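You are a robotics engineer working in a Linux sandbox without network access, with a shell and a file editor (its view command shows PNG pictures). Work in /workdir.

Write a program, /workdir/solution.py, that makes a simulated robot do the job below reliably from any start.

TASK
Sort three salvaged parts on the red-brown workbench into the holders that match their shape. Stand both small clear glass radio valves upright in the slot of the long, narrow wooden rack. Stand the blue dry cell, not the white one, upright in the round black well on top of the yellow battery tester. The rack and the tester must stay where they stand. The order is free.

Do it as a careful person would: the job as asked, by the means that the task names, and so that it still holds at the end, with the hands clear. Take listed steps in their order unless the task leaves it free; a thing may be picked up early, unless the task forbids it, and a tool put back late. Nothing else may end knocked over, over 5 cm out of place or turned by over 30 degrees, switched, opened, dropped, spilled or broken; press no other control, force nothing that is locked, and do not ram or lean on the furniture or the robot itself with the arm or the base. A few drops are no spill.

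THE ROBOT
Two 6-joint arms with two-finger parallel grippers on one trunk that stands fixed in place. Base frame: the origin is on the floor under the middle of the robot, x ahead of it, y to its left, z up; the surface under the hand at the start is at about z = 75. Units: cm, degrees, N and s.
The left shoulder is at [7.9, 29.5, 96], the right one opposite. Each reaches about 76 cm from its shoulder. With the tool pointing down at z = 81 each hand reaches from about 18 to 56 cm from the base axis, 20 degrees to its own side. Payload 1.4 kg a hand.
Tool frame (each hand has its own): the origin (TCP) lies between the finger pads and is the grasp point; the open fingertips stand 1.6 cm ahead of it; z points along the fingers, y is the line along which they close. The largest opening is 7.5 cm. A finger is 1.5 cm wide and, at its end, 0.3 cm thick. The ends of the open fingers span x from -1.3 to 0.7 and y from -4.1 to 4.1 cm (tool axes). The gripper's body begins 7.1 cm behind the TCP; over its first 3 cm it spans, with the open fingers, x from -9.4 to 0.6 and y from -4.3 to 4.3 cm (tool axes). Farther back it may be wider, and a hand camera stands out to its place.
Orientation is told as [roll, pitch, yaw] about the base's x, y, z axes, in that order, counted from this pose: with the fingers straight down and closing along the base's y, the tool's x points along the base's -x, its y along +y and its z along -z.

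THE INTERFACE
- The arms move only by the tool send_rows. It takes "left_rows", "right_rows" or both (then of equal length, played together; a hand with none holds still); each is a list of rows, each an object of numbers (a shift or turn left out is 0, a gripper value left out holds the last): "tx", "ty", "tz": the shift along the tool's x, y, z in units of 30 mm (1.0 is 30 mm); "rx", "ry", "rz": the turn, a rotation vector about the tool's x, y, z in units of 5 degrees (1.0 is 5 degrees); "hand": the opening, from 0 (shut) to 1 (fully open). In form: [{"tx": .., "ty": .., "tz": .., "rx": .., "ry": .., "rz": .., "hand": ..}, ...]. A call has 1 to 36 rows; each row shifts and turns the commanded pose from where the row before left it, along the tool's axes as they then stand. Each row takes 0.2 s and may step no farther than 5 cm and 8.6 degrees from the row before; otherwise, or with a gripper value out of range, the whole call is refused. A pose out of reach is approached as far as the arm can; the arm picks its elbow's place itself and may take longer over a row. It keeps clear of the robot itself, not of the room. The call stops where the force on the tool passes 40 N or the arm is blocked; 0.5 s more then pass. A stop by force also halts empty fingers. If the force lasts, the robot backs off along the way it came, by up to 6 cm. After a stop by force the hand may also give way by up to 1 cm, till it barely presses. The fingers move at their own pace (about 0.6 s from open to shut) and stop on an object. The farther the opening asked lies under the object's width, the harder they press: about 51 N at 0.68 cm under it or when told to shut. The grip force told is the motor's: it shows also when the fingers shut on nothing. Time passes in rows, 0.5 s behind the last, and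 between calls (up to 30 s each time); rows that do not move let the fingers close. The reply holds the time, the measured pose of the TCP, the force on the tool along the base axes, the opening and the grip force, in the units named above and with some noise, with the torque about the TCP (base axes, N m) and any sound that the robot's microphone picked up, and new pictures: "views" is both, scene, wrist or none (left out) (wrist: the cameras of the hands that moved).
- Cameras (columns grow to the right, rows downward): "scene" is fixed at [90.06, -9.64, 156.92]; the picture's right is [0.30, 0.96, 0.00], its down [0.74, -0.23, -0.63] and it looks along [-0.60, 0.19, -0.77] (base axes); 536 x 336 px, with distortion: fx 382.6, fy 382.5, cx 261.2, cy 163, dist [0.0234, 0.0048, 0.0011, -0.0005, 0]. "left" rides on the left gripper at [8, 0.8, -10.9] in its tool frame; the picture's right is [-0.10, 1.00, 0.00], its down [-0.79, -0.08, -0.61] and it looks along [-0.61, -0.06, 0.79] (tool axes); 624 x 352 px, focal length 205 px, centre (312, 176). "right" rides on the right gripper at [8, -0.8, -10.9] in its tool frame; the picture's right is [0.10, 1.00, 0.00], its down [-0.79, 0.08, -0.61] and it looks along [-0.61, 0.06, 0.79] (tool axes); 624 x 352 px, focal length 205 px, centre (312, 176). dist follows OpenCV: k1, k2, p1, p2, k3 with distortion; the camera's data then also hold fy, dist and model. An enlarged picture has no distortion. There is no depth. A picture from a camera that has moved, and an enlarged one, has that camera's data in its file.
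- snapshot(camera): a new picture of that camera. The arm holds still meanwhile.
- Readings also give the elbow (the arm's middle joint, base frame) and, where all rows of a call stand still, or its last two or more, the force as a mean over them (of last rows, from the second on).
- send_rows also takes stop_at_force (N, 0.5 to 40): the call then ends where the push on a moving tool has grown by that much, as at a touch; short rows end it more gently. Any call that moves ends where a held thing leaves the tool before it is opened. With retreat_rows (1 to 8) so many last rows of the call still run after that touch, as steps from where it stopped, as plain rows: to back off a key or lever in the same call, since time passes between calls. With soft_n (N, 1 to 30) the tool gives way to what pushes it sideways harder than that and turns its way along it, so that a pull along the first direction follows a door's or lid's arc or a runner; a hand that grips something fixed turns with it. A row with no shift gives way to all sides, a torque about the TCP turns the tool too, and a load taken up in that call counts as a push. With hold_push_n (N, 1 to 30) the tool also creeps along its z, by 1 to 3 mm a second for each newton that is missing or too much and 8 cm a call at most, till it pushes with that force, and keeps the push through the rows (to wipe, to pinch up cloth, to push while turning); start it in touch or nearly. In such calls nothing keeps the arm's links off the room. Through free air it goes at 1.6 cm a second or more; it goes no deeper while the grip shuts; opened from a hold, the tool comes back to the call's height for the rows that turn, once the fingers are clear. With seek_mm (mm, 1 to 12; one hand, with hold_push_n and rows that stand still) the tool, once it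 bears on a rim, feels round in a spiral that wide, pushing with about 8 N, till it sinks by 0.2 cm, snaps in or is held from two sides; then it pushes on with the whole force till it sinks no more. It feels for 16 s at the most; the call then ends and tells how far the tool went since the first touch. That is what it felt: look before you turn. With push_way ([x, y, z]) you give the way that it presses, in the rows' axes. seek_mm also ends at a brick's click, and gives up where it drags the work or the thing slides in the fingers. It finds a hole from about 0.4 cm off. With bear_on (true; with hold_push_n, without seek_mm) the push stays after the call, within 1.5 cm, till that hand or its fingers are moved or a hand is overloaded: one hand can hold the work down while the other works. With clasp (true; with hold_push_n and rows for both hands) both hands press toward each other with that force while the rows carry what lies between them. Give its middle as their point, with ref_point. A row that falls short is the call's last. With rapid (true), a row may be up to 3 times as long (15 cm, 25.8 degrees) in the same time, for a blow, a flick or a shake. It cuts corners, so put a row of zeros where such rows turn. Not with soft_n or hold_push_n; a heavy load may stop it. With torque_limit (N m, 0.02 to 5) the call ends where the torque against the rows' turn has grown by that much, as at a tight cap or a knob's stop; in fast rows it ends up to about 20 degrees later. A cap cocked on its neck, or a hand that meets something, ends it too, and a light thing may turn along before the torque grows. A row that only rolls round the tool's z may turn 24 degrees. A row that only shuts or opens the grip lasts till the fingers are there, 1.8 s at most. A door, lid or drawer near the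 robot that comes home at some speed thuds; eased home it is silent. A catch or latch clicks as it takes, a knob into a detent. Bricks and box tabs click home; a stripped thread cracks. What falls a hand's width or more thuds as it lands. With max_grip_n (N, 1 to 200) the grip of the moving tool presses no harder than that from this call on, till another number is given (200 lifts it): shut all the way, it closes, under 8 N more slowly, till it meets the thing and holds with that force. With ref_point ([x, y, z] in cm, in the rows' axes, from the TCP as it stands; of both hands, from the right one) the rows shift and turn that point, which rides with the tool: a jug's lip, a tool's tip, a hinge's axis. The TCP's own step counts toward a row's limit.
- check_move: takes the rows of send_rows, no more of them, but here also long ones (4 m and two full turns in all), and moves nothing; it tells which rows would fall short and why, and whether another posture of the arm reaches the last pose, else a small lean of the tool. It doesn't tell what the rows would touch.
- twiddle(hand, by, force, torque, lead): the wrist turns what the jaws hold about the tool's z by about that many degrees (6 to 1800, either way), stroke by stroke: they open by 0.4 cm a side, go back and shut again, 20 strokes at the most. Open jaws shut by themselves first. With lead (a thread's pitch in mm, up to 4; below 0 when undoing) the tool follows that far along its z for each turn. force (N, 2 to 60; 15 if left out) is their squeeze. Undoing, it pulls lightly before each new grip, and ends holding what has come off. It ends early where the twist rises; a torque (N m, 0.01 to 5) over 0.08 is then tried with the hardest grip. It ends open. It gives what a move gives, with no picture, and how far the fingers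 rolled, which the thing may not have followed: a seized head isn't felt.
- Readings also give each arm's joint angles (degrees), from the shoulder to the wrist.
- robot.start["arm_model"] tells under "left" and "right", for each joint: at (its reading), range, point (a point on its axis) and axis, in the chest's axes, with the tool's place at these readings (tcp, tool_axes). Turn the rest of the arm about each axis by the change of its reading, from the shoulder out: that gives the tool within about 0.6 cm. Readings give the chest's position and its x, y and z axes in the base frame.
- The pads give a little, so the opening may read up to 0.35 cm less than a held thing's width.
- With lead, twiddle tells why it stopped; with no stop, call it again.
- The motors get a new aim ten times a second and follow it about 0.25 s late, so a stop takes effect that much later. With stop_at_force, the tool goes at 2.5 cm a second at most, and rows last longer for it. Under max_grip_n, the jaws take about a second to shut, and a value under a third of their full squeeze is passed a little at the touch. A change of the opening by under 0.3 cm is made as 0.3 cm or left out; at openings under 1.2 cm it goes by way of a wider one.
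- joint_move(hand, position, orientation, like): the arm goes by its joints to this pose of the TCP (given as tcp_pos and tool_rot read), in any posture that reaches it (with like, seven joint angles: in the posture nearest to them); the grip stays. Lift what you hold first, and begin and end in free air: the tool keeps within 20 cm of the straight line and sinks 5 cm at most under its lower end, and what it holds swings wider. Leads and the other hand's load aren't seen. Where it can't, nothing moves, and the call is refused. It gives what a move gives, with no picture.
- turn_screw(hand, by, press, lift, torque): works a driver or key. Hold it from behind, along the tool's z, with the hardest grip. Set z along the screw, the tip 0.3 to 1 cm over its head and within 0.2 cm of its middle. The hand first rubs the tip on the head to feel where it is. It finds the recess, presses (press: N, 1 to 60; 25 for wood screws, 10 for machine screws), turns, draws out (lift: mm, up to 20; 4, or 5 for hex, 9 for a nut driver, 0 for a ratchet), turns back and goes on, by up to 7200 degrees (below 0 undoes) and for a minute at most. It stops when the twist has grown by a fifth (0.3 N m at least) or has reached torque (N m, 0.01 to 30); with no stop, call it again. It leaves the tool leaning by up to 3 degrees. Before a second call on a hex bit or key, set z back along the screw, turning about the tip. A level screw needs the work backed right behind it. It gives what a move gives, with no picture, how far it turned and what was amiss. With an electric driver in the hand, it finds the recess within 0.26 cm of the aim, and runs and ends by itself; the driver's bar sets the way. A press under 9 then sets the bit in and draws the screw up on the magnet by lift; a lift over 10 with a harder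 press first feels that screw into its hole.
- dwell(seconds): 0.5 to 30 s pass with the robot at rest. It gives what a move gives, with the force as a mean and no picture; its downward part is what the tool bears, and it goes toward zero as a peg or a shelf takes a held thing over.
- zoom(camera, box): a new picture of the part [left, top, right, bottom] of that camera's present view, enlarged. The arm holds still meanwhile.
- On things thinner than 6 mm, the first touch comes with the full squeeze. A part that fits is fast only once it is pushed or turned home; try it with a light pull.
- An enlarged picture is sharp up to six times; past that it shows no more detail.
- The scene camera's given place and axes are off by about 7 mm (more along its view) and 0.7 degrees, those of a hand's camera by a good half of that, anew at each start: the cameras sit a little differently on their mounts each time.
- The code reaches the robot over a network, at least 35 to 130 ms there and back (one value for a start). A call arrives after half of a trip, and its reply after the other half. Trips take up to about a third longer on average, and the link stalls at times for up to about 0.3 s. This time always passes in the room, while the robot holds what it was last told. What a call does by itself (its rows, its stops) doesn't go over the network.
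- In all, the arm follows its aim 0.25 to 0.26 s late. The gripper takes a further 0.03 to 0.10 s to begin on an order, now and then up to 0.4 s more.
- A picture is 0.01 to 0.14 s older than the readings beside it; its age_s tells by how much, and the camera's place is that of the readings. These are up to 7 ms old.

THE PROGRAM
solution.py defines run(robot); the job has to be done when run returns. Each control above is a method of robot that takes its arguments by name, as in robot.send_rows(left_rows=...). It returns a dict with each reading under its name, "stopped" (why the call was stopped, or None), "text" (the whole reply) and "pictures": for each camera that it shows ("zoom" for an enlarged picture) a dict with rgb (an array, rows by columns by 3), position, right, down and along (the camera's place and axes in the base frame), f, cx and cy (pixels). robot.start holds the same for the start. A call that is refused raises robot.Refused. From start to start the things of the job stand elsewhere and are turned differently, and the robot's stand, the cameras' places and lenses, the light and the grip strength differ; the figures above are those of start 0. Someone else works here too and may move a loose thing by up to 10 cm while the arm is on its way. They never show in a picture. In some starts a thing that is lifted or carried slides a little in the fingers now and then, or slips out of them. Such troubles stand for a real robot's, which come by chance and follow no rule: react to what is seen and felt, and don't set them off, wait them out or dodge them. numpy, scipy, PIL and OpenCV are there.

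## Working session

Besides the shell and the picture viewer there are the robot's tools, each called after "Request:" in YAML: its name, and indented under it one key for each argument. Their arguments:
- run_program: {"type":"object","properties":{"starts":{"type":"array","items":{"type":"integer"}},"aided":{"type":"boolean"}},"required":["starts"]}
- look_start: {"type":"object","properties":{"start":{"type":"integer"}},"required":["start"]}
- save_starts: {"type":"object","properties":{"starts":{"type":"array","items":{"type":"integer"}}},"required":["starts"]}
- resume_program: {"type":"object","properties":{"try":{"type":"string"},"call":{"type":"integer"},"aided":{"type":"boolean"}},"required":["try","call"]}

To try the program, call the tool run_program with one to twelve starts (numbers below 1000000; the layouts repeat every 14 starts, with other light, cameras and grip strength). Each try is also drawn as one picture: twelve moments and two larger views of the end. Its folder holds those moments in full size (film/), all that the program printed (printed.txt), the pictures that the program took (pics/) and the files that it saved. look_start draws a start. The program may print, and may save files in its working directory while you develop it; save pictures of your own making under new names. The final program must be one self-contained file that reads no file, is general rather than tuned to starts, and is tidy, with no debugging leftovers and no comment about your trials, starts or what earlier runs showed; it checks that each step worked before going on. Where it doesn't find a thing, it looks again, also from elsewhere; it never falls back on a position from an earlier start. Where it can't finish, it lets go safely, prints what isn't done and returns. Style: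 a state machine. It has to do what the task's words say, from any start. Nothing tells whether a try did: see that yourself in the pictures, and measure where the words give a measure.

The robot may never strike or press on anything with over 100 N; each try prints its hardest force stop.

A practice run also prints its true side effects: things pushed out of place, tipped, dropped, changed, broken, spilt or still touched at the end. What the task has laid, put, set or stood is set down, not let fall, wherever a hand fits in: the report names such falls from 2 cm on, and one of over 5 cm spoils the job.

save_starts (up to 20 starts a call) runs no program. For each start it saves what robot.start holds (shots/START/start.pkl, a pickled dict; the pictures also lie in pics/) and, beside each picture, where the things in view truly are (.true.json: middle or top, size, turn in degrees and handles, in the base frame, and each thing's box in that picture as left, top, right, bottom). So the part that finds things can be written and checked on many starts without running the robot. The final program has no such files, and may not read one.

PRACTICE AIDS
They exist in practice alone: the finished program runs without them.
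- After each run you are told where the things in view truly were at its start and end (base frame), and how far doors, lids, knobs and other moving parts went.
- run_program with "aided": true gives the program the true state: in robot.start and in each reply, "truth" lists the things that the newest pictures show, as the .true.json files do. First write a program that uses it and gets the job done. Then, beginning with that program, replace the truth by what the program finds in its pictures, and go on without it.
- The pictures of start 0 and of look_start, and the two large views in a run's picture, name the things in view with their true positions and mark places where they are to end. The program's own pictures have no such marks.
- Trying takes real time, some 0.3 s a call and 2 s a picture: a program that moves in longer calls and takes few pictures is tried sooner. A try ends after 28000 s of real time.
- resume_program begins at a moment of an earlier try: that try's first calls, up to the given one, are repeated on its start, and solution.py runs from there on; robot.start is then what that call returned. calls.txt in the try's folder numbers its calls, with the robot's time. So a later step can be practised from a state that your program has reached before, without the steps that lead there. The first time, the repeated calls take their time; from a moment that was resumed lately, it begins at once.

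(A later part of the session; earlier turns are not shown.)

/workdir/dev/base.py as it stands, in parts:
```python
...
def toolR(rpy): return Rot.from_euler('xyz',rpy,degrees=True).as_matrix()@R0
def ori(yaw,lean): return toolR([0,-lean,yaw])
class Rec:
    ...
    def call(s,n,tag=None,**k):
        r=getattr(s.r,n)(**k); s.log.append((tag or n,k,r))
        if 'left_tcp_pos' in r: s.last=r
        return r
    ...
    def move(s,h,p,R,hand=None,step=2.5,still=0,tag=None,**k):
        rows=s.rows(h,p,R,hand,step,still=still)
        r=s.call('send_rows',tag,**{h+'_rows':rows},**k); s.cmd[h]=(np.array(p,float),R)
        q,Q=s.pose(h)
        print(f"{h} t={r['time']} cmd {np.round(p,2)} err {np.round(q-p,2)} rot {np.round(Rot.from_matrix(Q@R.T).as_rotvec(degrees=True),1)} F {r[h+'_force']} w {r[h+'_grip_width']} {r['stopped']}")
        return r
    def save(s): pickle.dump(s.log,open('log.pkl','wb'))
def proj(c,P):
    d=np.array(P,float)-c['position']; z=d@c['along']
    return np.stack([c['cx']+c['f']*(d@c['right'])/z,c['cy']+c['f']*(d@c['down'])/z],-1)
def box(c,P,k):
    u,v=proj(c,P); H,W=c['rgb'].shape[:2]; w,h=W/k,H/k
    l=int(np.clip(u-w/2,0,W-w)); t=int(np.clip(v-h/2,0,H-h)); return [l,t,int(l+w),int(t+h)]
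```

View /workdir/dev/v.png

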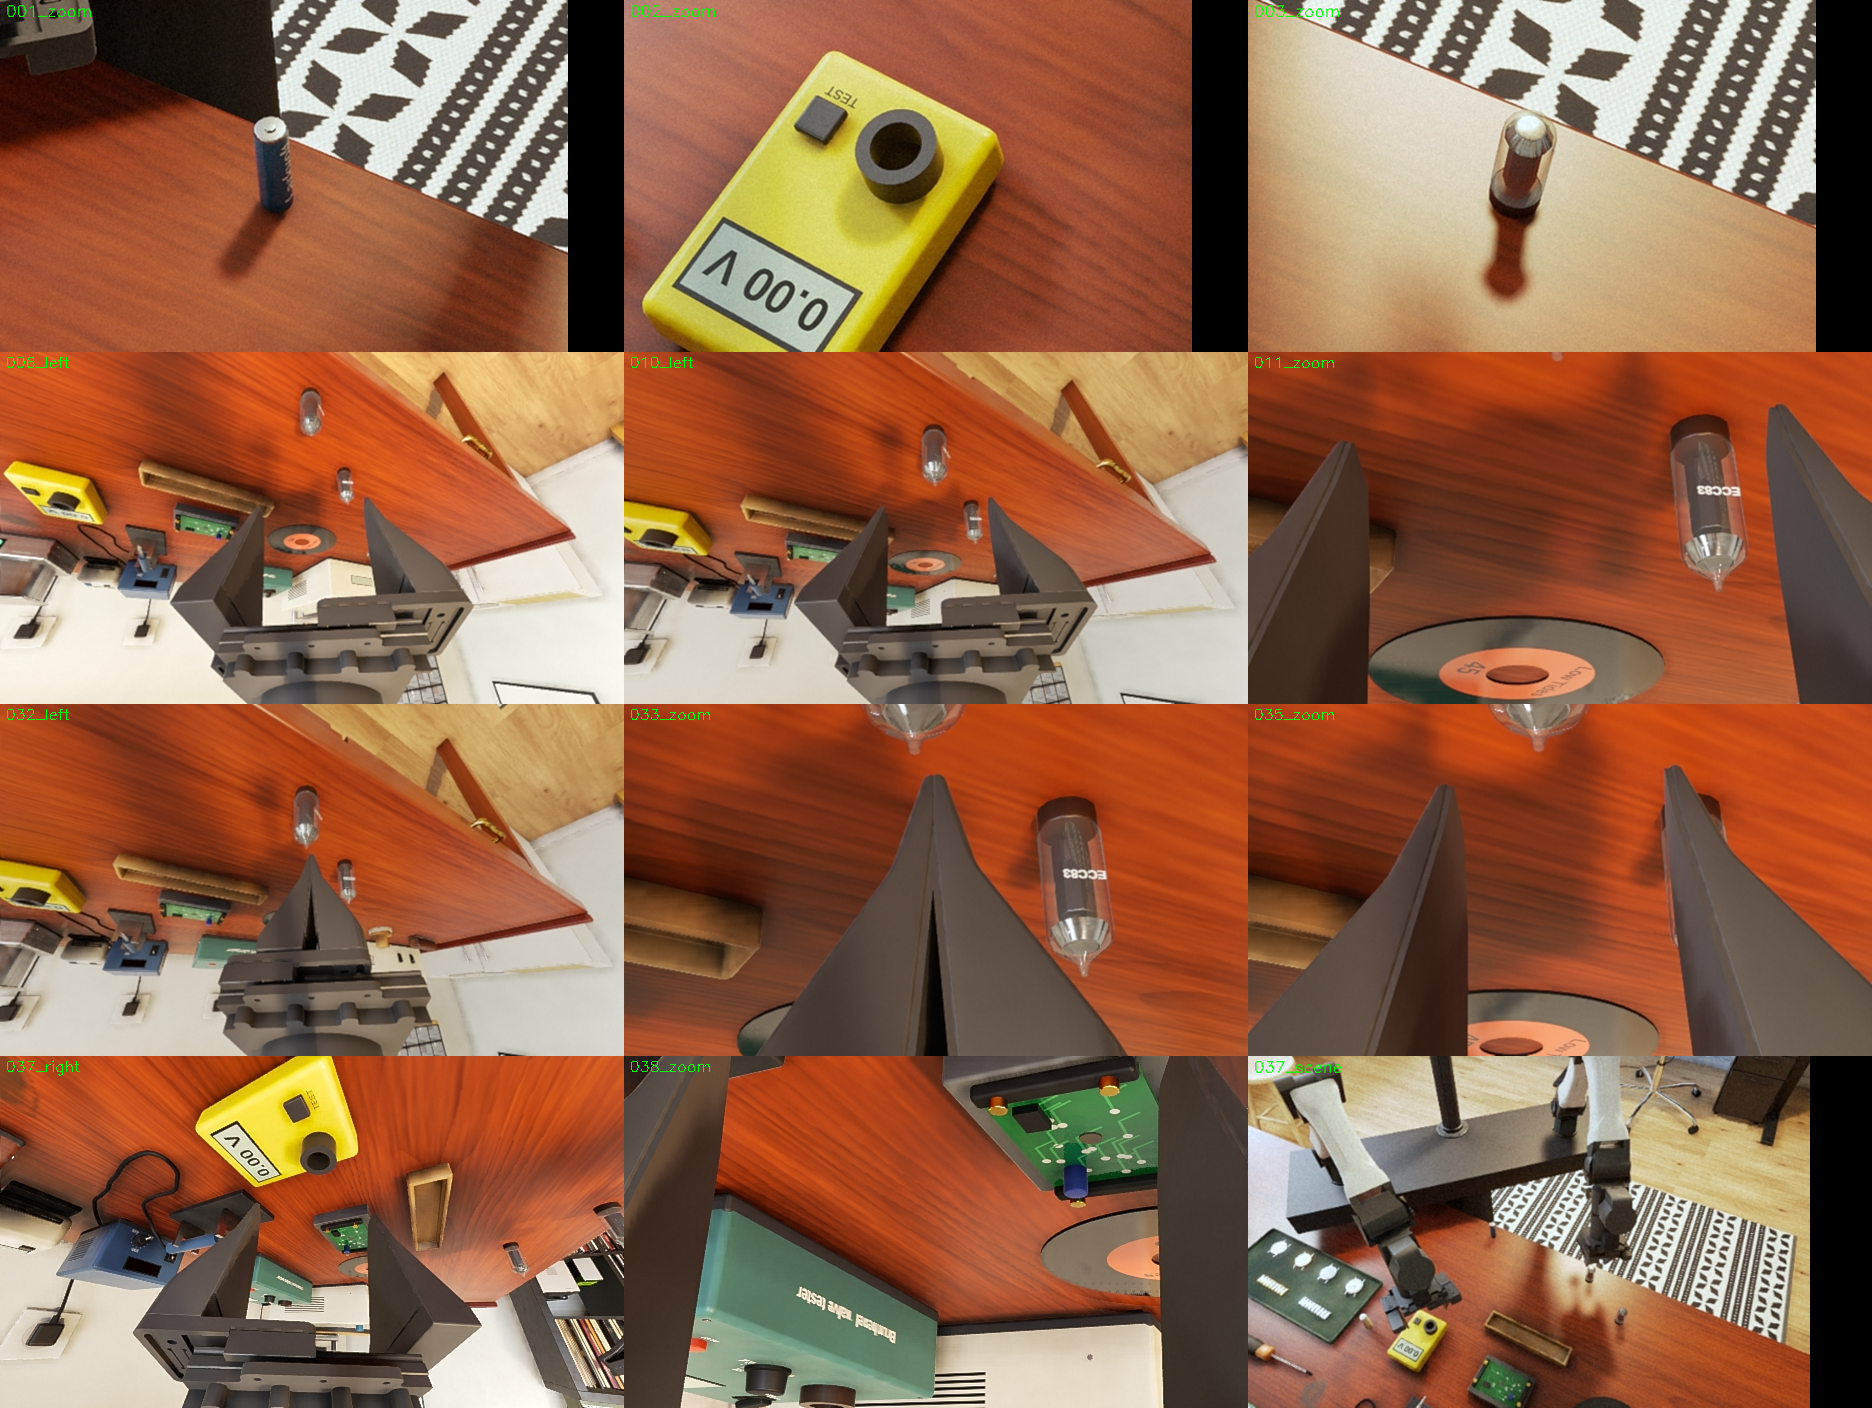

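```bash
cd /workdir; cat > dev/truecam.py <<'E'
import sys; sys.path.insert(0,'/workdir/dev')
from base import *
import json
from scipy.optimize import least_squares
def corners(t):
    s=np.array(t['size'])/2; R=Rot.from_euler('z',t['yaw'],degrees=True).as_matrix()
    return np.array([[a,b,c] for a in(-1,1) for b in(-1,1) for c in(-1,1)])*s@R.T+t['centre']
def adj(c,x):
    R=Rot.from_rotvec(x[3:],degrees=True).as_matrix(); d=dict(c); d['position']=c['position']+x[:3]
    for k in('right','down','along'): d[k]=R@c[k]
    return d
def truecam(c,T):
    T=[t for t in T if 'box' in t and len(t.get('size',[]))==3 and t.get('tilt',0)==0 and t['box'][0]>2 and t['box'][1]>2 and t['box'][2]<c['rgb'].shape[1]-2 and t['box'][3]<c['rgb'].shape[0]-2]
    if len(T)<3: return None
    def res(x):
        d=adj(c,x); o=[]
        for t in T:
            p=proj(d,corners(t)); o+=list(np.r_[p.min(0),p.max(0)]-t['box'])
        return np.r_[o,x[:3]*.3]
    r=least_squares(res,np.zeros(6),loss='soft_l1'); return r.x,np.sqrt(np.mean(r.fun**2)),len(T)
if __name__=='__main__':
    np.set_printoptions(precision=2,suppress=True)
    def show(tag,c,T,tcp):
        r=truecam(c,T)
        if r is None: return
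        x=r[0]; R=Rot.from_rotvec(x[3:],degrees=True).as_matrix()
        print(tag,'cam dp',x[:3],'rot',x[3:],'tcp err',R@(tcp-c['position'])+c['position']+x[:3]-tcp,round(r[1],2),r[2])
    for s in range(8):
        d=pickle.load(open(f'shots/{s}/start.pkl','rb'))
        for h in('left','right'):
            show(f'{s}{h[0]}',d['pictures'][h],json.load(open(f'shots/{s}/pics/000_{h}.true.json'))['things'],np.array(d[h+'_tcp_pos']))
    L=pickle.load(open('runs/002_start0/log.pkl','rb'))
    print(L[6][2]['truth'][0])
E
python3 dev/truecam.py
```

```text
0l cam dp [-2.21 -0.58 -0.02] rot [ 0.72 -1.63  3.73] tcp err [-1.87  0.1   0.21] 6.54 7
0r cam dp [-1.15  0.81 -1.47] rot [-2.26 -2.94 -2.36] tcp err [-0.58  0.04 -1.06] 6.75 10
1l cam dp [1.48 1.35 0.39] rot [3.55 4.33 0.23] tcp err [ 0.63  2.08 -0.24] 6.99 7
1r cam dp [-3.32  1.11 -1.49] rot [ 0.39 -6.73 -1.33] tcp err [-2.08  0.98 -0.47] 8.79 9
2l cam dp [-1.34 -0.4   0.01] rot [ 0.15 -3.88 -2.64] tcp err [-0.65 -0.76  0.58] 3.96 10
2r cam dp [-1.61  0.34 -0.65] rot [-0.32 -3.93  4.  ] tcp err [-0.96  0.86 -0.08] 4.35 8
3l cam dp [-4.46  0.07 -0.22] rot [-0.15 -4.06 -1.26] tcp err [-3.71 -0.14  0.37] 2.19 5
3r cam dp [-2.65 -0.32 -0.86] rot [ 1.85 -5.15  2.11] tcp err [-1.74  0.34 -0.05] 4.23 8
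4l cam dp [-7.88 -0.12  2.13] rot [ 0.17 -5.61  5.35] tcp err [-6.8   0.71  2.96] 6.93 4
4r cam dp [-3.37  1.27 -2.25] rot [-3.47 -7.47  1.72] tcp err [-2.04  0.9  -1.14] 5.69 8
5l cam dp [-1.11  3.12  2.77] rot [-2.65 -0.96 -0.42] tcp err [-0.93  2.56  2.94] 1.96 4
5r cam dp [-1.99  0.62  0.08] rot [-1.41 -0.75  2.41] tcp err [-1.89  0.69  0.16] 3.52 8
6l cam dp [-3.94  0.44  3.28] rot [ 2.79 -0.04  0.59] tcp err [-3.93  1.06  3.27] 1.86 5
6r cam dp [-2.32  1.2  -3.19] rot [-6.45 -5.51  4.67] tcp err [-1.36  0.71 -2.44] 4.11 7
7l cam dp [ 0.78  1.77 -0.12] rot [-5.09  1.11 -1.26] tcp err [ 0.53  0.61 -0.16] 2.75 5
7r cam dp [-0.83  0.67 -0.81] rot [-1.41 -1.52 -3.42] tcp err [-0.51 -0.09 -0.61] 3.43 10
{'name': 'preamp valve', 'centre': [59.3, 22.8, 77.7], 'size': [2.1, 2.1, 5.5], 'yaw': -111.0, 'tilt': 0, 'foot_top_z': [75.0, 80.5]}
```

```bash
cd /workdir; cat > dev/kin.py <<'E'
class Kin:
    """Closed-form reach test from the arm model."""
    def __init__(s,start,h):
        m=start['arm_model'][h]; c=np.array(start['chest position']); P=np.array(m['point'])+c; A=np.array(m['axis'])
        s.base=P[0,:2]; s.z=P[1,2]; s.off=np.linalg.norm(P[1,:2]-P[0,:2])
        s.l1=np.linalg.norm(P[3]-P[1]); s.l2=np.linalg.norm(P[4]-P[3])
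        W=P[5]+A[5]*((P[6]-P[5])@A[5]); s.l3=np.linalg.norm(W-P[4])
        s.w=np.array(m['tool_axes'])@(W-np.array(m['tcp'])-c)
    def solve(s,p,R):
        W=p+R@s.w; d=W[:2]-s.base; r=np.linalg.norm(d); e=np.r_[d/r,0]; n=np.array([-e[1],e[0],0])
        z=R[:,2]; zp=np.array([z@e,z[2]]); zp/=np.linalg.norm(zp)
        J=np.array([r-s.off,W[2]-s.z])-s.l3*zp; D=np.linalg.norm(J)
        slack=s.l1+s.l2-D; D=min(D,s.l1+s.l2-1e-6)
        fore=np.arctan2(J[1],J[0])-np.arccos(np.clip((D*D+s.l2**2-s.l1**2)/(2*D*s.l2),-1,1))
        j4=np.degrees(fore-np.arctan2(zp[1],zp[0]))-14
        ax=np.cross(n,zp[0]*e+[0,0,zp[1]])
        j6=np.degrees(np.arctan2(ax@R[:,1],ax@R[:,0]))
        return slack,j4,np.degrees(np.arcsin(z@n)),j6
E
cat > dev/t.py <<'E'
import sys; sys.path.insert(0,'/workdir/dev')
from base import *
exec(open('dev/kin.py').read())
L=pickle.load(open('runs/002_start0/log.pkl','rb')); st=L[0][2]
for h in('left','right'):
    k=Kin(st,h); print(vars(k))
    for i in (0,6,10,37):
        r=L[i][2]; print(r[h+'_joint angles'],np.round(k.solve(np.array(r[h+'_tcp_pos']),toolR(r[h+'_tool_rot'])),1))
k=Kin(st,'left')
for lean in range(0,65,5):
    print(lean,[max([r for r in np.arange(20,80,.1) if k.solve(np.array([6+r,30,z]),ori(0,lean))[0]>1]).round(1) for z in (79,83,86)])
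E
python3 dev/t.py
```

```text
{'base': array([ 6., 30.]), 'z': np.float64(96.0), 'off': np.float64(1.9984994370777296), 'l1': np.float64(26.396397481474626), 'l2': np.float64(25.228549304309993), 'l3': np.float64(7.393032132277376), 'w': array([-4.40639757e+00, -8.42802250e-03, -1.66312675e+01])}
[13.7, 9.9, 0.0, 89.4, 80.3, 89.5, 13.7] [10.8 80.1 -0.5 13.6]
[12.9, 21.8, 0.0, 97.2, 35.5, 90.5, 0.6] [13.1 35.3  0.5  0.6]
[12.8, 27.0, 0.0, 104.3, 23.3, 90.5, 0.5] [15.3 23.1  0.4  0.4]Traceback (most recent call last):
  File "/workdir/dev/t.py", line 8, in <module>
    r=L[i][2]; print(r[h+'_joint angles'],np.round(k.solve(np.array(r[h+'_tcp_pos']),toolR(r[h+'_tool_rot'])),1))
                     ~^^^^^^^^^^^^^^^^^^^
KeyError: 'left_joint angles'
```

```bash
cd /workdir; sed -i 's/(0,6,10,37)/(0,6,10,36)/' dev/t.py; python3 dev/t.py
```

```text
{'base': array([ 6., 30.]), 'z': np.float64(96.0), 'off': np.float64(1.9984994370777296), 'l1': np.float64(26.396397481474626), 'l2': np.float64(25.228549304309993), 'l3': np.float64(7.393032132277376), 'w': array([-4.40639757e+00, -8.42802250e-03, -1.66312675e+01])}
[13.7, 9.9, 0.0, 89.4, 80.3, 89.5, 13.7] [10.8 80.1 -0.5 13.6]
[12.9, 21.8, 0.0, 97.2, 35.5, 90.5, 0.6] [13.1 35.3  0.5  0.6]
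[12.8, 27.0, 0.0, 104.3, 23.3, 90.5, 0.5] [15.3 23.1  0.4  0.4]Traceback (most recent call last):
  File "/workdir/dev/t.py", line 8, in <module>
    r=L[i][2]; print(r[h+'_joint angles'],np.round(k.solve(np.array(r[h+'_tcp_pos']),toolR(r[h+'_tool_rot'])),1))
                     ~^^^^^^^^^^^^^^^^^^^
KeyError: 'left_joint angles'
```

```bash
cd /workdir; sed -i 's/(0,6,10,36)/(0,6,10,35)/' dev/t.py; python3 dev/t.py | sed 's/np.float64//g' | tail -22
```

```text
[13.7, 9.9, 0.0, 89.4, 80.3, 89.5, 13.7] [10.8 80.1 -0.5 13.6]
[12.9, 21.8, 0.0, 97.2, 35.5, 90.5, 0.6] [13.1 35.3  0.5  0.6]
[12.8, 27.0, 0.0, 104.3, 23.3, 90.5, 0.5] [15.3 23.1  0.4  0.4]
[12.4, 27.8, 0.0, 104.6, 22.8, 90.0, 0.1] [15.4 22.5  0.1  0.1]
{'base': array([  6., -30.]), 'z': (96.0), 'off': (2.0002499843769534), 'l1': (26.39655659361652), 'l2': (25.226553470500086), 'l3': (7.395066564309161), 'w': array([-4.40015505e+00, -4.09986001e-03, -1.66340374e+01])}
[32.4, 17.8, 0.0, 88.1, 73.9, 89.5, 32.3] [ 10.5  73.6   0.6 -32.2]
[32.4, 17.8, 0.0, 88.1, 73.9, 89.5, 32.3] [ 10.5  73.6   0.6 -32.2]
[32.4, 17.8, 0.0, 88.1, 73.9, 89.5, 32.3] [ 10.5  73.6   0.6 -32.2]
[17.0, 32.5, 0.0, 92.4, 29.7, 90.6, 0.4] [11.7 29.5 -0.6 -0.4]
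0 [(47.7), (47.0), (46.2)]
5 [(49.7), (49.0), (48.2)]
10 [(51.9), (51.1), (50.3)]
15 [(54.0), (53.2), (52.5)]
20 [(56.2), (55.4), (54.7)]
25 [(58.3), (57.6), (56.9)]
30 [(60.4), (59.8), (59.1)]
35 [(62.5), (61.9), (61.2)]
40 [(64.5), (64.0), (63.4)]
45 [(66.4), (65.9), (65.4)]
50 [(68.1), (67.8), (67.4)]
55 [(69.7), (69.5), (69.2)]
60 [(71.2), (71.1), (70.8)]
```

```bash
cd /workdir; cat dev/base.py dev/kin.py > solution.py; cat >> solution.py <<'E'
def run(robot):
    s=Rec(robot)
    try: job(s,robot)
    finally: s.save()
def job(s,robot):
    T=robot.start['truth']; K={h:Kin(robot.start,h) for h in('left','right')}
    sc=robot.start['pictures']['scene']
    g=lambda n,T=T:[t for t in T if t['name']==n]
    well=np.array(g('battery tester well')[0]['top']); rk=[t for t in g('valve rack') if 'top' in t][0]
    cells=[t for t in g('dry cell') if t['yaw']!=-15 or len(g('dry cell'))==1]
    a=np.radians(rk['yaw']); ax=np.array([np.cos(a),np.sin(a),0])
    for j in range(3):
        for i in range(3): s.call('zoom','tile',camera='scene',box=[i*168,j*105,i*168+200,j*105+126])
    items=[cells[0],g('output valve')[0],g('preamp valve')[0]]
    for P in [t['centre'] for t in items]+[well+[0,0,1],rk['top']]:
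        s.call('zoom','sz',camera='scene',box=box(sc,P,6 if P is not rk['top'] else 4))
    for h in K:
        s.call('zoom','tips',camera=h,box=[234,120,390,208])
    def pose(h,p,lean): return ori(np.degrees(np.arctan2(*(p[:2]-K[h].base)[::-1])),lean)
    def need(h,p):
        for lean in range(20,62,2):
            if K[h].solve(np.r_[p[:2],84],pose(h,p,lean))[0]>1.5: return lean
        return 99
    bias={h:np.zeros(3) for h in K}
    def go(h,p,R,n=3,**k):
        r=s.move(h,p+bias[h],R,**k)
        for i in range(n):
            e=p-s.pose(h)[0]
            if np.abs(e).max()<.08: break
            bias[h]=np.clip(bias[h]+e*.9,-1.2,1.2); r=s.move(h,p+bias[h],R)
        return r
    def look(h,tag,P,k=3.):
        r=s.call('snapshot',tag+'_w',camera=h); c=r['pictures'][h]
        s.call('zoom',tag+'_z',camera=h,box=box(c,P,k)); return r['truth']
    def near(T,t,p): 
        c=[u for u in T if u['name']==t['name']]
        return min(c,key=lambda u:np.linalg.norm(np.array(u['centre'])-p)) if c else None
    slots=[rk['top']+ax*4,rk['top']-ax*4]
    for t,goal in zip(items,[well]+slots):
        p=np.array(t['centre']); h=min(K,key=lambda h:max(need(h,p),need(h,goal))); lean=max(need(h,p),need(h,goal))
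        print('==',t['name'],h,lean)
        if lean>60: h=min(K,key=lambda h:need(h,p)); lean=need(h,p); goal=np.r_[p[:2],75]
        home=s.cmd[h]; R=pose(h,p,lean); kind='cell' if 'cell' in t['name'] else 'valve'; H=4.9 if kind=='cell' else 5.5; gh=4.1 if kind=='cell' else 3.8
        s.move(h,np.r_[p[:2],92],R,hand=.75)
        for k in range(2):
            go(h,np.r_[p[:2],84.],R,n=1); u=near(look(h,'hover_'+kind,p),t,p)
            if u is None: u=near(s.call('snapshot',camera='scene')['truth'],t,p)
            print('truth',u)
            if np.linalg.norm(np.array(u['centre'])-p)<.3: break
            p=np.array(u['centre']); print('MOVED'); R=pose(h,p,lean); s.move(h,np.r_[p[:2],86],R)
        go(h,np.r_[p[:2],75+gh],R,step=1.5); print('truth',near(look(h,'at_'+kind,p),t,p))
        r=s.move(h,*s.cmd[h],hand=0,max_grip_n=15,still=3); print(r['text'][-200:],r[h+'_finger_force'])
        go(h,np.r_[p[:2],85.],R,n=0,step=1.5); u=near(look(h,'held_'+kind,s.pose(h)[0]-[0,0,1.5]),t,s.pose(h)[0]); print('truth',u,s.pose(h)[0])
        R=pose(h,goal,lean); rim=1.6 if kind=='cell' else 1.3
        r=go(h,np.r_[goal[:2],goal[2]+rim+gh+3],R,n=0)
        if r['stopped']: print(r['text'])
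        tgt=np.r_[goal[:2],goal[2]+rim+gh+2]; ok=True
        for dz in (2,.7,.7):
            u=near(look(h,'over_'+kind,goal+[0,0,rim+1]),t,s.pose(h)[0]); print('truth',u,s.pose(h)[0])
            if s.last[h+'_grip_width']<.8: ok=False; break
            tgt=s.pose(h)[0]+np.r_[goal[:2],goal[2]+rim+dz+H/2]-u['centre']; go(h,tgt,R,step=1)
        if ok:
            for dz in (1,2,2.5):
                go(h,tgt-[0,0,dz],R,n=0,step=.5)
            print('truth',near(look(h,'in_'+kind,goal+[0,0,rim+1]),t,s.pose(h)[0]))
            s.move(h,*s.cmd[h],hand=.55,still=2)
        s.move(h,s.cmd[h][0]+[0,0,6],R); print('truth',near(look(h,'after_'+kind,goal+[0,0,rim+1]),t,s.pose(h)[0]))
        s.move(h,s.cmd[h][0]+[0,0,6],R); s.move(h,*home)
    for P in [well+[0,0,1],rk['top']]:
        s.call('zoom','end',camera='scene',box=box(sc,P,6 if P is not rk['top'] else 4))
E
cp solution.py dev/exp2.py
```

```text
(no output)
```

Request:
run_program:
  starts: [0,4]
  aided: true

```text
start 0: the program ran to its end; ended at 106 s after 141 calls; force stops 0; side effects: none; picture: runs/003_start0/film.png
truly, at the start (base frame, cm): preamp valve middle [59.3, 22.8, 77.7], turned -111.0 degrees; valve rack top [57.3, 2.1, 75.5], turned 45.0 degrees; output valve middle [47.5, 20.8, 77.7], turned -166.0 degrees; dry cell middle [28.0, 2.5, 77.4], turned -133.0 degrees; battery tester well top [50.0, -16.8, 78.0], turned -135.0 degrees; battery tester test button middle [47.5, -19.2, 78.3], slid to -0.0 (shut 0.0, open 0.2); battery tester middle [50.9, -19.8, 77.3], turned -135.0 degrees; watch head middle [33.2, -32.0, 75.9], turned -124.0 degrees; dry cell middle [43.8, -29.7, 77.4], turned -15.0 degrees; cherry bench middle drawer middle [40.1, -8.3, 64.2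], slid to 0.0 (shut 0.0, open 32.0); watch head middle [27.6, -37.6, 75.9], turned -135.0 degrees; valve rack middle [57.3, 2.1, 75.9], turned 45.0 degrees; watch bracelet middle [36.0, -40.7, 75.8], turned -47.0 degrees; watch head middle [21.9, -43.3, 75.9], turned -124.0 degrees; watch tray middle [27.2, -44.2, 75.6], turned -135.0 degrees; fuzz circuit board clamped in its holder middle [65.1, -5.7, 76.6], turned -135.0 degrees
truly, at the end (base frame, cm): preamp valve middle [54.6, -0.9, 78.2], turned -132.0 degrees; valve rack top [57.3, 2.1, 75.5], turned 45.0 degrees; output valve middle [60.3, 4.7, 78.2], turned -178.0 degrees; dry cell middle [50.2, -16.8, 80.4], turned -174.0 degrees; battery tester well top [50.0, -16.8, 78.0], turned -135.0 degrees; battery tester test button middle [47.5, -19.2, 78.3], slid to -0.0 (shut 0.0, open 0.2); battery tester middle [50.9, -19.8, 77.3], turned -135.0 degrees; dry cell middle [43.8, -29.7, 77.4], turned -15.0 degrees; watch head middle [33.2, -32.0, 75.9], turned -124.0 degrees; watch head middle [27.6, -37.6, 75.9], turned -135.0 degrees; valve rack middle [57.3, 2.1, 75.9], turned 45.0 degrees; watch bracelet middle [36.0, -40.7, 75.8], turned -47.0 degrees; watch head middle [21.9, -43.3, 75.9], turned -124.0 degrees; watch tray middle [27.2, -44.2, 75.6], turned -135.0 degrees; fuzz circuit board clamped in its holder middle [65.1, -5.7, 76.6], turned -135.0 degrees; watch bracelet middle [26.8, -49.9, 75.8], turned -47.0 degrees
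truly, parts that move: battery tester test button slides from 0 (shut) to 2 (open) mm: -0 at the start, -0 to -0 on the way, -0 at the end; cherry bench middle drawer slides from 0 (shut) to 320 (open) mm: 0 at the start, 0 to 0 on the way, 0 at the end; record cleaner fluid pump slides from 0 (shut) to 8 (open) mm: -0 at the start, -0 to -0 on the way, -0 at the end
 None
left t=87.9 cmd [54.2  -1.59 82.09] err [0.15 0.15 0.47] rot [-0.3 -0.4 -0.2] F [-7.7, 5.7, -0.6] w 2.02 None
left t=88.7 cmd [54.14 -1.56 81.96] err [0.22 0.07 0.56] rot [-0.3 -0.4 -0.2] F [0.7, 0.9, 1.5] w 2.02 None
truth {'name': 'preamp valve', 'centre': [54.6, -0.7, 81.6], 'size': [2.1, 2.1, 5.5], 'yaw': -132.0, 'tilt': 1, 'foot_top_z': [78.8, 84.3]} [54.36 -1.49 82.52]
left t=89.9 cmd [54.08 -1.67 80.71] err [0.3  0.   0.88] rot [-0.4 -0.5 -0.2] F [0.4, 0.9, 1.6] w 2.02 None
left t=90.7 cmd [53.95 -1.54 80.33] err [0.13 0.06 0.45] rot [-0.1  0.  -0.2] F [2.5, -1.0, 1.0] w 2.02 None
left t=91.5 cmd [54.09 -1.57 80.68] err [-0.03  0.09  0.08] rot [-0.1  0.  -0.2] F [-8.0, 5.5, -0.2] w 2.02 None
left t=92.3 cmd [54.24 -1.61 81.05] err [ 0.14 -0.04  0.52] rot [-0.4 -0.5 -0.2] F [-7.9, 5.3, 0.0] w 2.02 None
truth {'name': 'preamp valve', 'centre': [54.6, -0.9, 80.7], 'size': [2.1, 2.1, 5.5], 'yaw': -132.0, 'tilt': 1, 'foot_top_z': [77.9, 83.4]} [54.38 -1.65 81.57]
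left t=93.3 cmd [54.26 -1.57 81.  ] err [ 0.14 -0.08  0.58] rot [-0.4 -0.5 -0.2] F [-2.4, 2.9, 0.5] w 2.02 None
left t=94.1 cmd [54.13 -1.41 80.59] err [-0.04 -0.04  0.22] rot [-0.1  0.  -0.2] F [3.4, -0.6, 1.5] w 2.02 None
left t=94.9 cmd [54.27 -1.44 80.87] err [-0.16  0.02  0.03] rot [-0.1  0.  -0.1] F [-6.2, 3.5, 0.0] w 2.02 None
left t=95.7 cmd [54.4  -1.49 81.07] err [ 0.1  -0.14  0.5 ] rot [-0.4 -0.5 -0.1] F [-6.4, 4.7, 0.9] w 2.02 None
left t=96.7 cmd [54.4  -1.49 80.07] err [ 0.17 -0.17  0.95] rot [-0.4 -0.5 -0.1] F [-0.1, 0.7, 2.2] w 2.02 None
left t=97.7 cmd [54.4  -1.49 79.07] err [ 0.11 -0.15  0.89] rot [-0.3 -0.3 -0.1] F [0.5, -0.7, 1.6] w 2.02 None
left t=98.5 cmd [54.4  -1.49 78.57] err [ 0.02 -0.18  0.79] rot [-0.3 -0.3 -0.1] F [-8.1, 6.0, 1.5] w 2.02 None
truth {'name': 'preamp valve', 'centre': [54.6, -0.9, 78.5], 'size': [2.1, 2.1, 5.5], 'yaw': -132.0, 'tilt': 1, 'foot_top_z': [75.7, 81.3]}
left t=100.1 cmd [54.4  -1.49 78.57] err [ 0.1 -0.1  0.8] rot [-0.4 -0.2 -0. ] F [-2.0, 1.7, 1.4] w 4.13 None
left t=101.3 cmd [54.4  -1.49 84.57] err [-0.18  0.11 -1.28] rot [ 0.5  1.1 -0.1] F [-1.7, 0.6, -2.4] w 4.13 None
truth {'name': 'preamp valve', 'centre': [54.6, -0.9, 78.2], 'size': [2.1, 2.1, 5.5], 'yaw': -132.0, 'tilt': 0, 'foot_top_z': [75.5, 81.0]}
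left t=102.7 cmd [54.4  -1.49 90.57] err [ 0.33 -0.28  0.74] rot [-1.  -1.2 -0.2] F [-4.9, 4.5, 0.4] w 4.13 None
left t=106.1 cmd [32.5  22.35 99.91] err [ 0.16 -0.11 -0.03] rot [ 0.1 -0.  -0.2] F [3.9, -2.3, 1.6] w 4.13 None

start 4: the program ran to its end; ended at 100 s after 133 calls; force stops 0; side effects: cell tipped; picture: runs/003_start4/film.png
truly, at the start (base frame, cm): preamp valve middle [71.3, 16.6, 77.7], turned 28.0 degrees; valve rack top [60.8, 5.7, 75.5], turned 45.0 degrees; output valve middle [46.6, 17.8, 77.7], turned -124.0 degrees; dry cell middle [41.7, -13.1, 77.4], turned 148.0 degrees; battery tester well top [53.5, -13.2, 78.0], turned -135.0 degrees; battery tester test button middle [51.1, -15.7, 78.3], slid to -0.0 (shut 0.0, open 0.2); watch head middle [36.8, -28.4, 75.9], turned -124.0 degrees; dry cell middle [47.4, -26.1, 77.4], turned -15.0 degrees; battery tester middle [54.5, -16.2, 77.3], turned -135.0 degrees; watch head middle [31.1, -34.1, 75.9], turned -135.0 degrees; watch bracelet middle [39.6, -37.1, 75.8], turned -47.0 degrees; cherry bench middle drawer middle [43.6, -4.7, 64.2], slid to 0.0 (shut 0.0, open 32.0); watch head middle [25.5, -39.7, 75.9], turned -124.0 degrees; watch tray middle [30.8, -40.6, 75.6], turned -135.0 degrees; valve rack middle [60.8, 5.7, 75.9], turned 45.0 degrees; watch bracelet middle [30.4, -46.3, 75.8], turned -47.0 degrees
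truly, at the end (base frame, cm): preamp valve middle [58.2, 2.6, 78.2], turned 13.0 degrees; valve rack top [60.8, 5.7, 75.5], turned 45.0 degrees; output valve middle [60.7, 6.1, 76.5], turned -47.0 degrees; dry cell middle [45.3, -6.7, 75.7], turned 67.0 degrees; battery tester well top [53.5, -13.2, 78.0], turned -135.0 degrees; battery tester test button middle [51.1, -15.7, 78.3], slid to -0.0 (shut 0.0, open 0.2); watch head middle [36.8, -28.4, 75.9], turned -124.0 degrees; dry cell middle [47.4, -26.1, 77.4], turned -15.0 degrees; battery tester middle [54.5, -16.2, 77.3], turned -135.0 degrees; watch head middle [31.1, -34.1, 75.9], turned -135.0 degrees; watch bracelet middle [39.6, -37.1, 75.8], turned -47.0 degrees; watch head middle [25.5, -39.7, 75.9], turned -124.0 degrees; watch tray middle [30.8, -40.6, 75.6], turned -135.0 degrees; valve rack middle [60.8, 5.7, 75.9], turned 45.0 degrees; watch bracelet middle [30.4, -46.3, 75.8], turned -47.0 degrees; watch head middle [19.8, -45.4, 75.9], turned -145.0 degrees
truly, parts that move: battery tester test button slides from 0 (shut) to 2 (open) mm: -0 at the start, -0 to -0 on the way, -0 at the end; cherry bench middle drawer slides from 0 (shut) to 320 (open) mm: 0 at the start, 0 to 0 on the way, 0 at the end; record cleaner fluid pump slides from 0 (shut) to 8 (open) mm: -0 at the start, -0 to -0 on the way, -0 at the end
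]
left t=80.5 cmd [58.06  2.08 82.53] err [-0.24  0.29  0.19] rot [ 0.4  0.7 -0.5] F [-5.0, 4.4, 0.9] w 2.01 None
left t=81.3 cmd [58.16  1.78 82.41] err [-0.25  0.26  0.15] rot [ 0.4  0.7 -0.5] F [-4.7, 3.8, 1.3] w 2.01 None
truth {'name': 'preamp valve', 'centre': [58.0, 2.9, 81.6], 'size': [2.1, 2.1, 5.5], 'yaw': 12.0, 'tilt': 2, 'foot_top_z': [78.8, 84.4]} [57.91  2.04 82.56]
left t=82.4 cmd [58.11  1.76 81.03] err [-0.02  0.09  0.54] rot [ 0.2  0.3 -0.5] F [-0.3, 0.6, 1.7] w 2.01 None
left t=83.1 cmd [57.92  1.9  80.71] err [ 0.23 -0.09  0.8 ] rot [ 0.  -0.1 -0.5] F [2.0, -1.0, 1.0] w 2.01 None
left t=83.9 cmd [57.68  2.09 80.44] err [ 0.14 -0.11  0.54] rot [ 0.2  0.1 -0.5] F [0.9, 0.3, 1.4] w 2.01 None
left t=84.7 cmd [57.73  2.11 80.65] err [ 0.13 -0.09  0.39] rot [ 0.1  0.2 -0.5] F [-0.4, 0.1, -0.4] w 2.01 None
truth {'name': 'preamp valve', 'centre': [57.9, 2.8, 80.0], 'size': [2.1, 2.1, 5.5], 'yaw': 12.0, 'tilt': 2, 'foot_top_z': [77.2, 82.8]} [57.86  2.02 81.04]
left t=85.5 cmd [57.78  2.19 80.73] err [ 0.07 -0.2   0.31] rot [ 0.1  0.2 -0.5] F [3.7, -1.6, -0.5] w 2.01 None
left t=86.3 cmd [57.86  2.29 80.95] err [ 0.03 -0.17  0.05] rot [ 0.1  0.2 -0.4] F [-1.2, 0.5, 0.6] w 2.01 None
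left t=87.1 cmd [57.89  2.26 81.21] err [-0.05 -0.09 -0.24] rot [ 0.2  0.4 -0.4] F [-0.7, 0.7, -1.4] w 2.01 None
left t=87.8 cmd [57.98  2.19 81.5 ] err [-0.3   0.06 -0.64] rot [ 0.5  1.  -0.4] F [-2.9, 1.7, -1.7] w 2.01 None
left t=88.8 cmd [57.98  2.19 80.5 ] err [-0.17 -0.12  0.41] rot [ 0.2  0.4 -0.4] F [-1.8, 0.7, 1.3] w 2.01 None
left t=89.7 cmd [57.98  2.19 79.5 ] err [-0.03 -0.12  0.75] rot [ 0.1  0.2 -0.4] F [-2.9, 2.5, 2.4] w 2.01 None
left t=90.5 cmd [57.98  2.19 79.  ] err [ 0.14 -0.24  1.04] rot [-0.2 -0.4 -0.4] F [-1.5, 0.1, 2.5] w 2.01 None
truth {'name': 'preamp valve', 'centre': [58.2, 2.7, 79.1], 'size': [2.1, 2.1, 5.5], 'yaw': 12.0, 'tilt': 2, 'foot_top_z': [76.3, 81.9]}
left t=92.0 cmd [57.98  2.19 79.  ] err [ 0.23 -0.31  1.14] rot [-0.5 -0.5 -0.3] F [-2.4, 0.9, 2.0] w 4.12 None
left t=93.2 cmd [57.98  2.19 85.  ] err [-0.27 -0.05 -0.94] rot [ 0.4  1.  -0.3] F [0.0, 0.1, -3.2] w 4.12 None
truth {'name': 'preamp valve', 'centre': [58.2, 2.6, 78.2], 'size': [2.1, 2.1, 5.5], 'yaw': 13.0, 'tilt': 0, 'foot_top_z': [75.5, 81.0]}
left t=94.5 cmd [57.98  2.19 91.  ] err [-0.22 -0.06 -1.04] rot [ 0.3  1.  -0.4] F [0.1, -0.5, -3.7] w 4.12 None
left t=99.6 cmd [25.42 47.22 96.06] err [ 0.12 -0.28  0.14] rot [ 0.  -0.  -0.2] F [-1.7, -2.4, -1.2] w 4.12 None
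```

```bash
cd /workdir; grep -v "^left t\|^right t\|None$\|^chest\|^right_\|^left_" runs/003_start4/printed.txt | cut -c1-200 | sed "s/'size'.*'tilt'/tilt/" | head -40; echo; grep -v "None$" runs/003_start4/printed.txt | grep " t=" ; grep "^right t" runs/003_start4/printed.txt | head -30
```

```text
== dry cell right 20
truth {'name': 'dry cell', 'centre': [41.7, -13.1, 77.4], tilt: 0, 'foot_top_z': [75.0, 79.9]}
truth {'name': 'dry cell', 'centre': [41.7, -13.1, 77.4], tilt: 0, 'foot_top_z': [75.0, 79.9]}
ight_elbow: [20.02, -23.39, 118.7]
right joints allow a turn about the tool's z of: [120.0, -120.0]
truth {'name': 'dry cell', 'centre': [41.2, -13.5, 82.3], tilt: 4, 'foot_top_z': [79.8, 84.9]} [ 41.14 -13.44  83.78]
truth {'name': 'dry cell', 'centre': [53.3, -13.1, 85.2], tilt: 3, 'foot_top_z': [82.7, 87.7]} [ 53.23 -13.24  86.61]
truth {'name': 'dry cell', 'centre': [53.4, -13.3, 84.1], tilt: 3, 'foot_top_z': [81.6, 86.6]} [ 53.37 -13.39  85.51]
truth {'name': 'dry cell', 'centre': [53.6, -13.2, 82.8], tilt: 3, 'foot_top_z': [80.3, 85.3]} [ 53.59 -13.29  84.2 ]
truth {'name': 'dry cell', 'centre': [53.7, -13.2, 82.0], tilt: 3, 'foot_top_z': [79.5, 84.5]}
truth {'name': 'dry cell', 'centre': [45.3, -6.7, 75.7], tilt: 90, 'foot_top_z': [74.8, 76.6]}
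== output valve left 36
truth {'name': 'output valve', 'centre': [46.6, 17.8, 77.7], tilt: 0, 'foot_top_z': [75.0, 80.5]}
truth {'name': 'output valve', 'centre': [46.6, 17.8, 77.7], tilt: 0, 'foot_top_z': [75.0, 80.5]}
ight_elbow: [14.98, -24.11, 120.88]
left joints allow a turn about the tool's z of: [120.0, -120.0]
truth {'name': 'output valve', 'centre': [46.2, 18.4, 82.7], tilt: 4, 'foot_top_z': [79.9, 85.6]} [46.1  17.92 83.69]
truth {'name': 'output valve', 'centre': [63.6, 9.4, 82.5], tilt: 3, 'foot_top_z': [79.7, 85.3]} [63.45  8.71 83.43]
truth {'name': 'output valve', 'centre': [63.6, 8.5, 81.5], tilt: 3, 'foot_top_z': [78.7, 84.3]} [63.46  7.86 82.54]
truth {'name': 'output valve', 'centre': [63.6, 8.5, 80.3], tilt: 3, 'foot_top_z': [77.5, 83.1]} [63.44  7.86 81.24]
truth {'name': 'output valve', 'centre': [63.8, 8.4, 78.3], tilt: 3, 'foot_top_z': [75.5, 81.1]}
truth {'name': 'output valve', 'centre': [63.7, 8.3, 78.2], tilt: 0, 'foot_top_z': [75.5, 81.0]}
== preamp valve left 50
truth {'name': 'preamp valve', 'centre': [71.3, 16.6, 77.7], tilt: 0, 'foot_top_z': [75.0, 80.5]}
truth {'name': 'preamp valve', 'centre': [71.3, 16.6, 77.7], tilt: 0, 'foot_top_z': [75.0, 80.5]}
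left joints allow a turn about the tool's z of: [120.0, -120.0]
truth {'name': 'preamp valve', 'centre': [71.1, 17.1, 82.2], tilt: 2, 'foot_top_z': [79.4, 85.0]} [71.08 16.61 83.36]
truth {'name': 'preamp valve', 'centre': [57.9, 4.0, 81.5], tilt: 2, 'foot_top_z': [78.7, 84.3]} [57.86  3.16 82.54]
truth {'name': 'preamp valve', 'centre': [58.0, 2.9, 81.6], tilt: 2, 'foot_top_z': [78.8, 84.4]} [57.91  2.04 82.56]
truth {'name': 'preamp valve', 'centre': [57.9, 2.8, 80.0], tilt: 2, 'foot_top_z': [77.2, 82.8]} [57.86  2.02 81.04]
truth {'name': 'preamp valve', 'centre': [58.2, 2.7, 79.1], tilt: 2, 'foot_top_z': [76.3, 81.9]}
truth {'name': 'preamp valve', 'centre': [58.2, 2.6, 78.2], tilt: 0, 'foot_top_z': [75.5, 81.0]}

right t=2.7 cmd [ 41.7 -13.1  92. ] err [0.01 0.08 0.16] rot [-0.3 -0.3 -0.1] F [-0.4, 0.9, 0.4] w 5.61 None
right t=4.1 cmd [ 41.7 -13.1  84. ] err [0.18 0.16 0.54] rot [-0.1 -0.7 -0.2] F [-3.6, -0.7, 2.3] w 5.61 None
right t=4.8 cmd [ 41.54 -13.24  83.51] err [0.19 0.23 0.54] rot [ 0.  -0.7 -0.1] F [-1.1, 0.1, 3.6] w 5.61 None
right t=6.3 cmd [ 41.54 -13.24  78.61] err [0.21 0.09 0.54] rot [ 0.  -0.5 -0.2] F [-0.2, -0.6, 2.1] w 5.61 None
right t=10.8 cmd [ 41.54 -13.24  78.61] err [0.08 0.03 0.26] rot [ 0.  -0.3 -0.1] F [-2.1, -0.7, -0.4] w 1.33 None
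right t=12.2 cmd [ 41.54 -13.24  84.51] err [-0.4  -0.2  -0.73] rot [-0.6  1.  -0.1] F [-1.0, 0.1, -3.5] w 1.33 None
right t=13.8 cmd [ 53.34 -13.34  86.21] err [-0.11  0.1   0.4 ] rot [ 0.1 -0.7  0.3] F [-8.8, -3.6, -1.8] w 1.33 None
right t=14.9 cmd [ 53.27 -13.48  84.97] err [0.05 0.2  0.66] rot [ 0.1 -0.7  0.2] F [1.7, 1.1, 1.8] w 1.33 None
right t=15.7 cmd [ 53.37 -13.54  84.82] err [0.   0.15 0.69] rot [ 0.1 -0.7  0.1] F [-2.1, -0.7, 0.9] w 1.33 None
right t=16.8 cmd [ 53.41 -13.49  83.52] err [-0.02  0.1   0.69] rot [ 0.1 -0.8  0.1] F [0.1, 1.5, 1.7] w 1.33 None
right t=17.6 cmd [ 53.48 -13.4   83.48] err [-0.17  0.02  0.44] rot [-0.  -0.4  0.1] F [-3.9, -0.7, 1.2] w 1.33 None
right t=18.3 cmd [ 53.62 -13.32  83.69] err [-0.13  0.01  0.31] rot [-0.  -0.5  0.1] F [-8.5, -3.1, 0.3] w 1.33 None
right t=19.1 cmd [ 53.61 -13.3   83.84] err [-0.02  0.01  0.36] rot [ 0.1 -0.7  0.1] F [-5.7, -1.9, -0.6] w 1.33 None
right t=20.0 cmd [ 53.63 -13.3   83.83] err [-0.04  0.01  0.37] rot [ 0.1 -0.7  0.1] F [-6.6, -1.8, -0.8] w 1.33 None
right t=20.7 cmd [ 53.54 -13.3   83.78] err [0.04 0.04 0.43] rot [ 0.1 -0.7  0.1] F [-1.3, -1.2, 0.2] w 1.33 None
right t=21.5 cmd [ 53.45 -13.33  83.73] err [0.1  0.05 0.4 ] rot [ 0.1 -0.7  0.1] F [2.4, 0.9, 0.2] w 1.33 None
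right t=22.4 cmd [ 53.45 -13.33  82.73] err [0.18 0.04 0.72] rot [ 0.1 -0.9  0.1] F [1.3, 0.8, 3.3] w 1.33 None
right t=23.4 cmd [ 53.45 -13.33  81.73] err [0.19 0.07 1.63] rot [ 0.2 -0.9  0.1] F [-5.9, -2.2, 5.2] w 1.33 None
right t=24.2 cmd [ 53.45 -13.33  81.23] err [0.21 0.05 2.11] rot [ 0.2 -1.  -0. ] F [-3.1, -0.5, 7.2] w 1.33 None
right t=25.6 cmd [ 53.45 -13.33  81.23] err [0.24 0.07 1.17] rot [ 0.2 -1.   0.1] F [-1.6, -0.8, 1.3] w 4.12 None
right t=26.9 cmd [ 53.45 -13.33  87.23] err [-0.29 -0.11 -1.07] rot [-0.5  1.2  0.1] F [-4.4, -2.6, -3.6] w 4.12 None
right t=28.3 cmd [ 53.45 -13.33  93.23] err [-0.19 -0.02 -0.84] rot [-0.4  0.8  0.1] F [-7.2, -2.2, -3.0] w 4.12 None
right t=30.9 cmd [ 31.74 -10.49  98.43] err [ 0.27 -0.04 -0.13] rot [-0.3 -0.3  0.1] F [6.2, 2.2, 2.4] w 4.12 None
```

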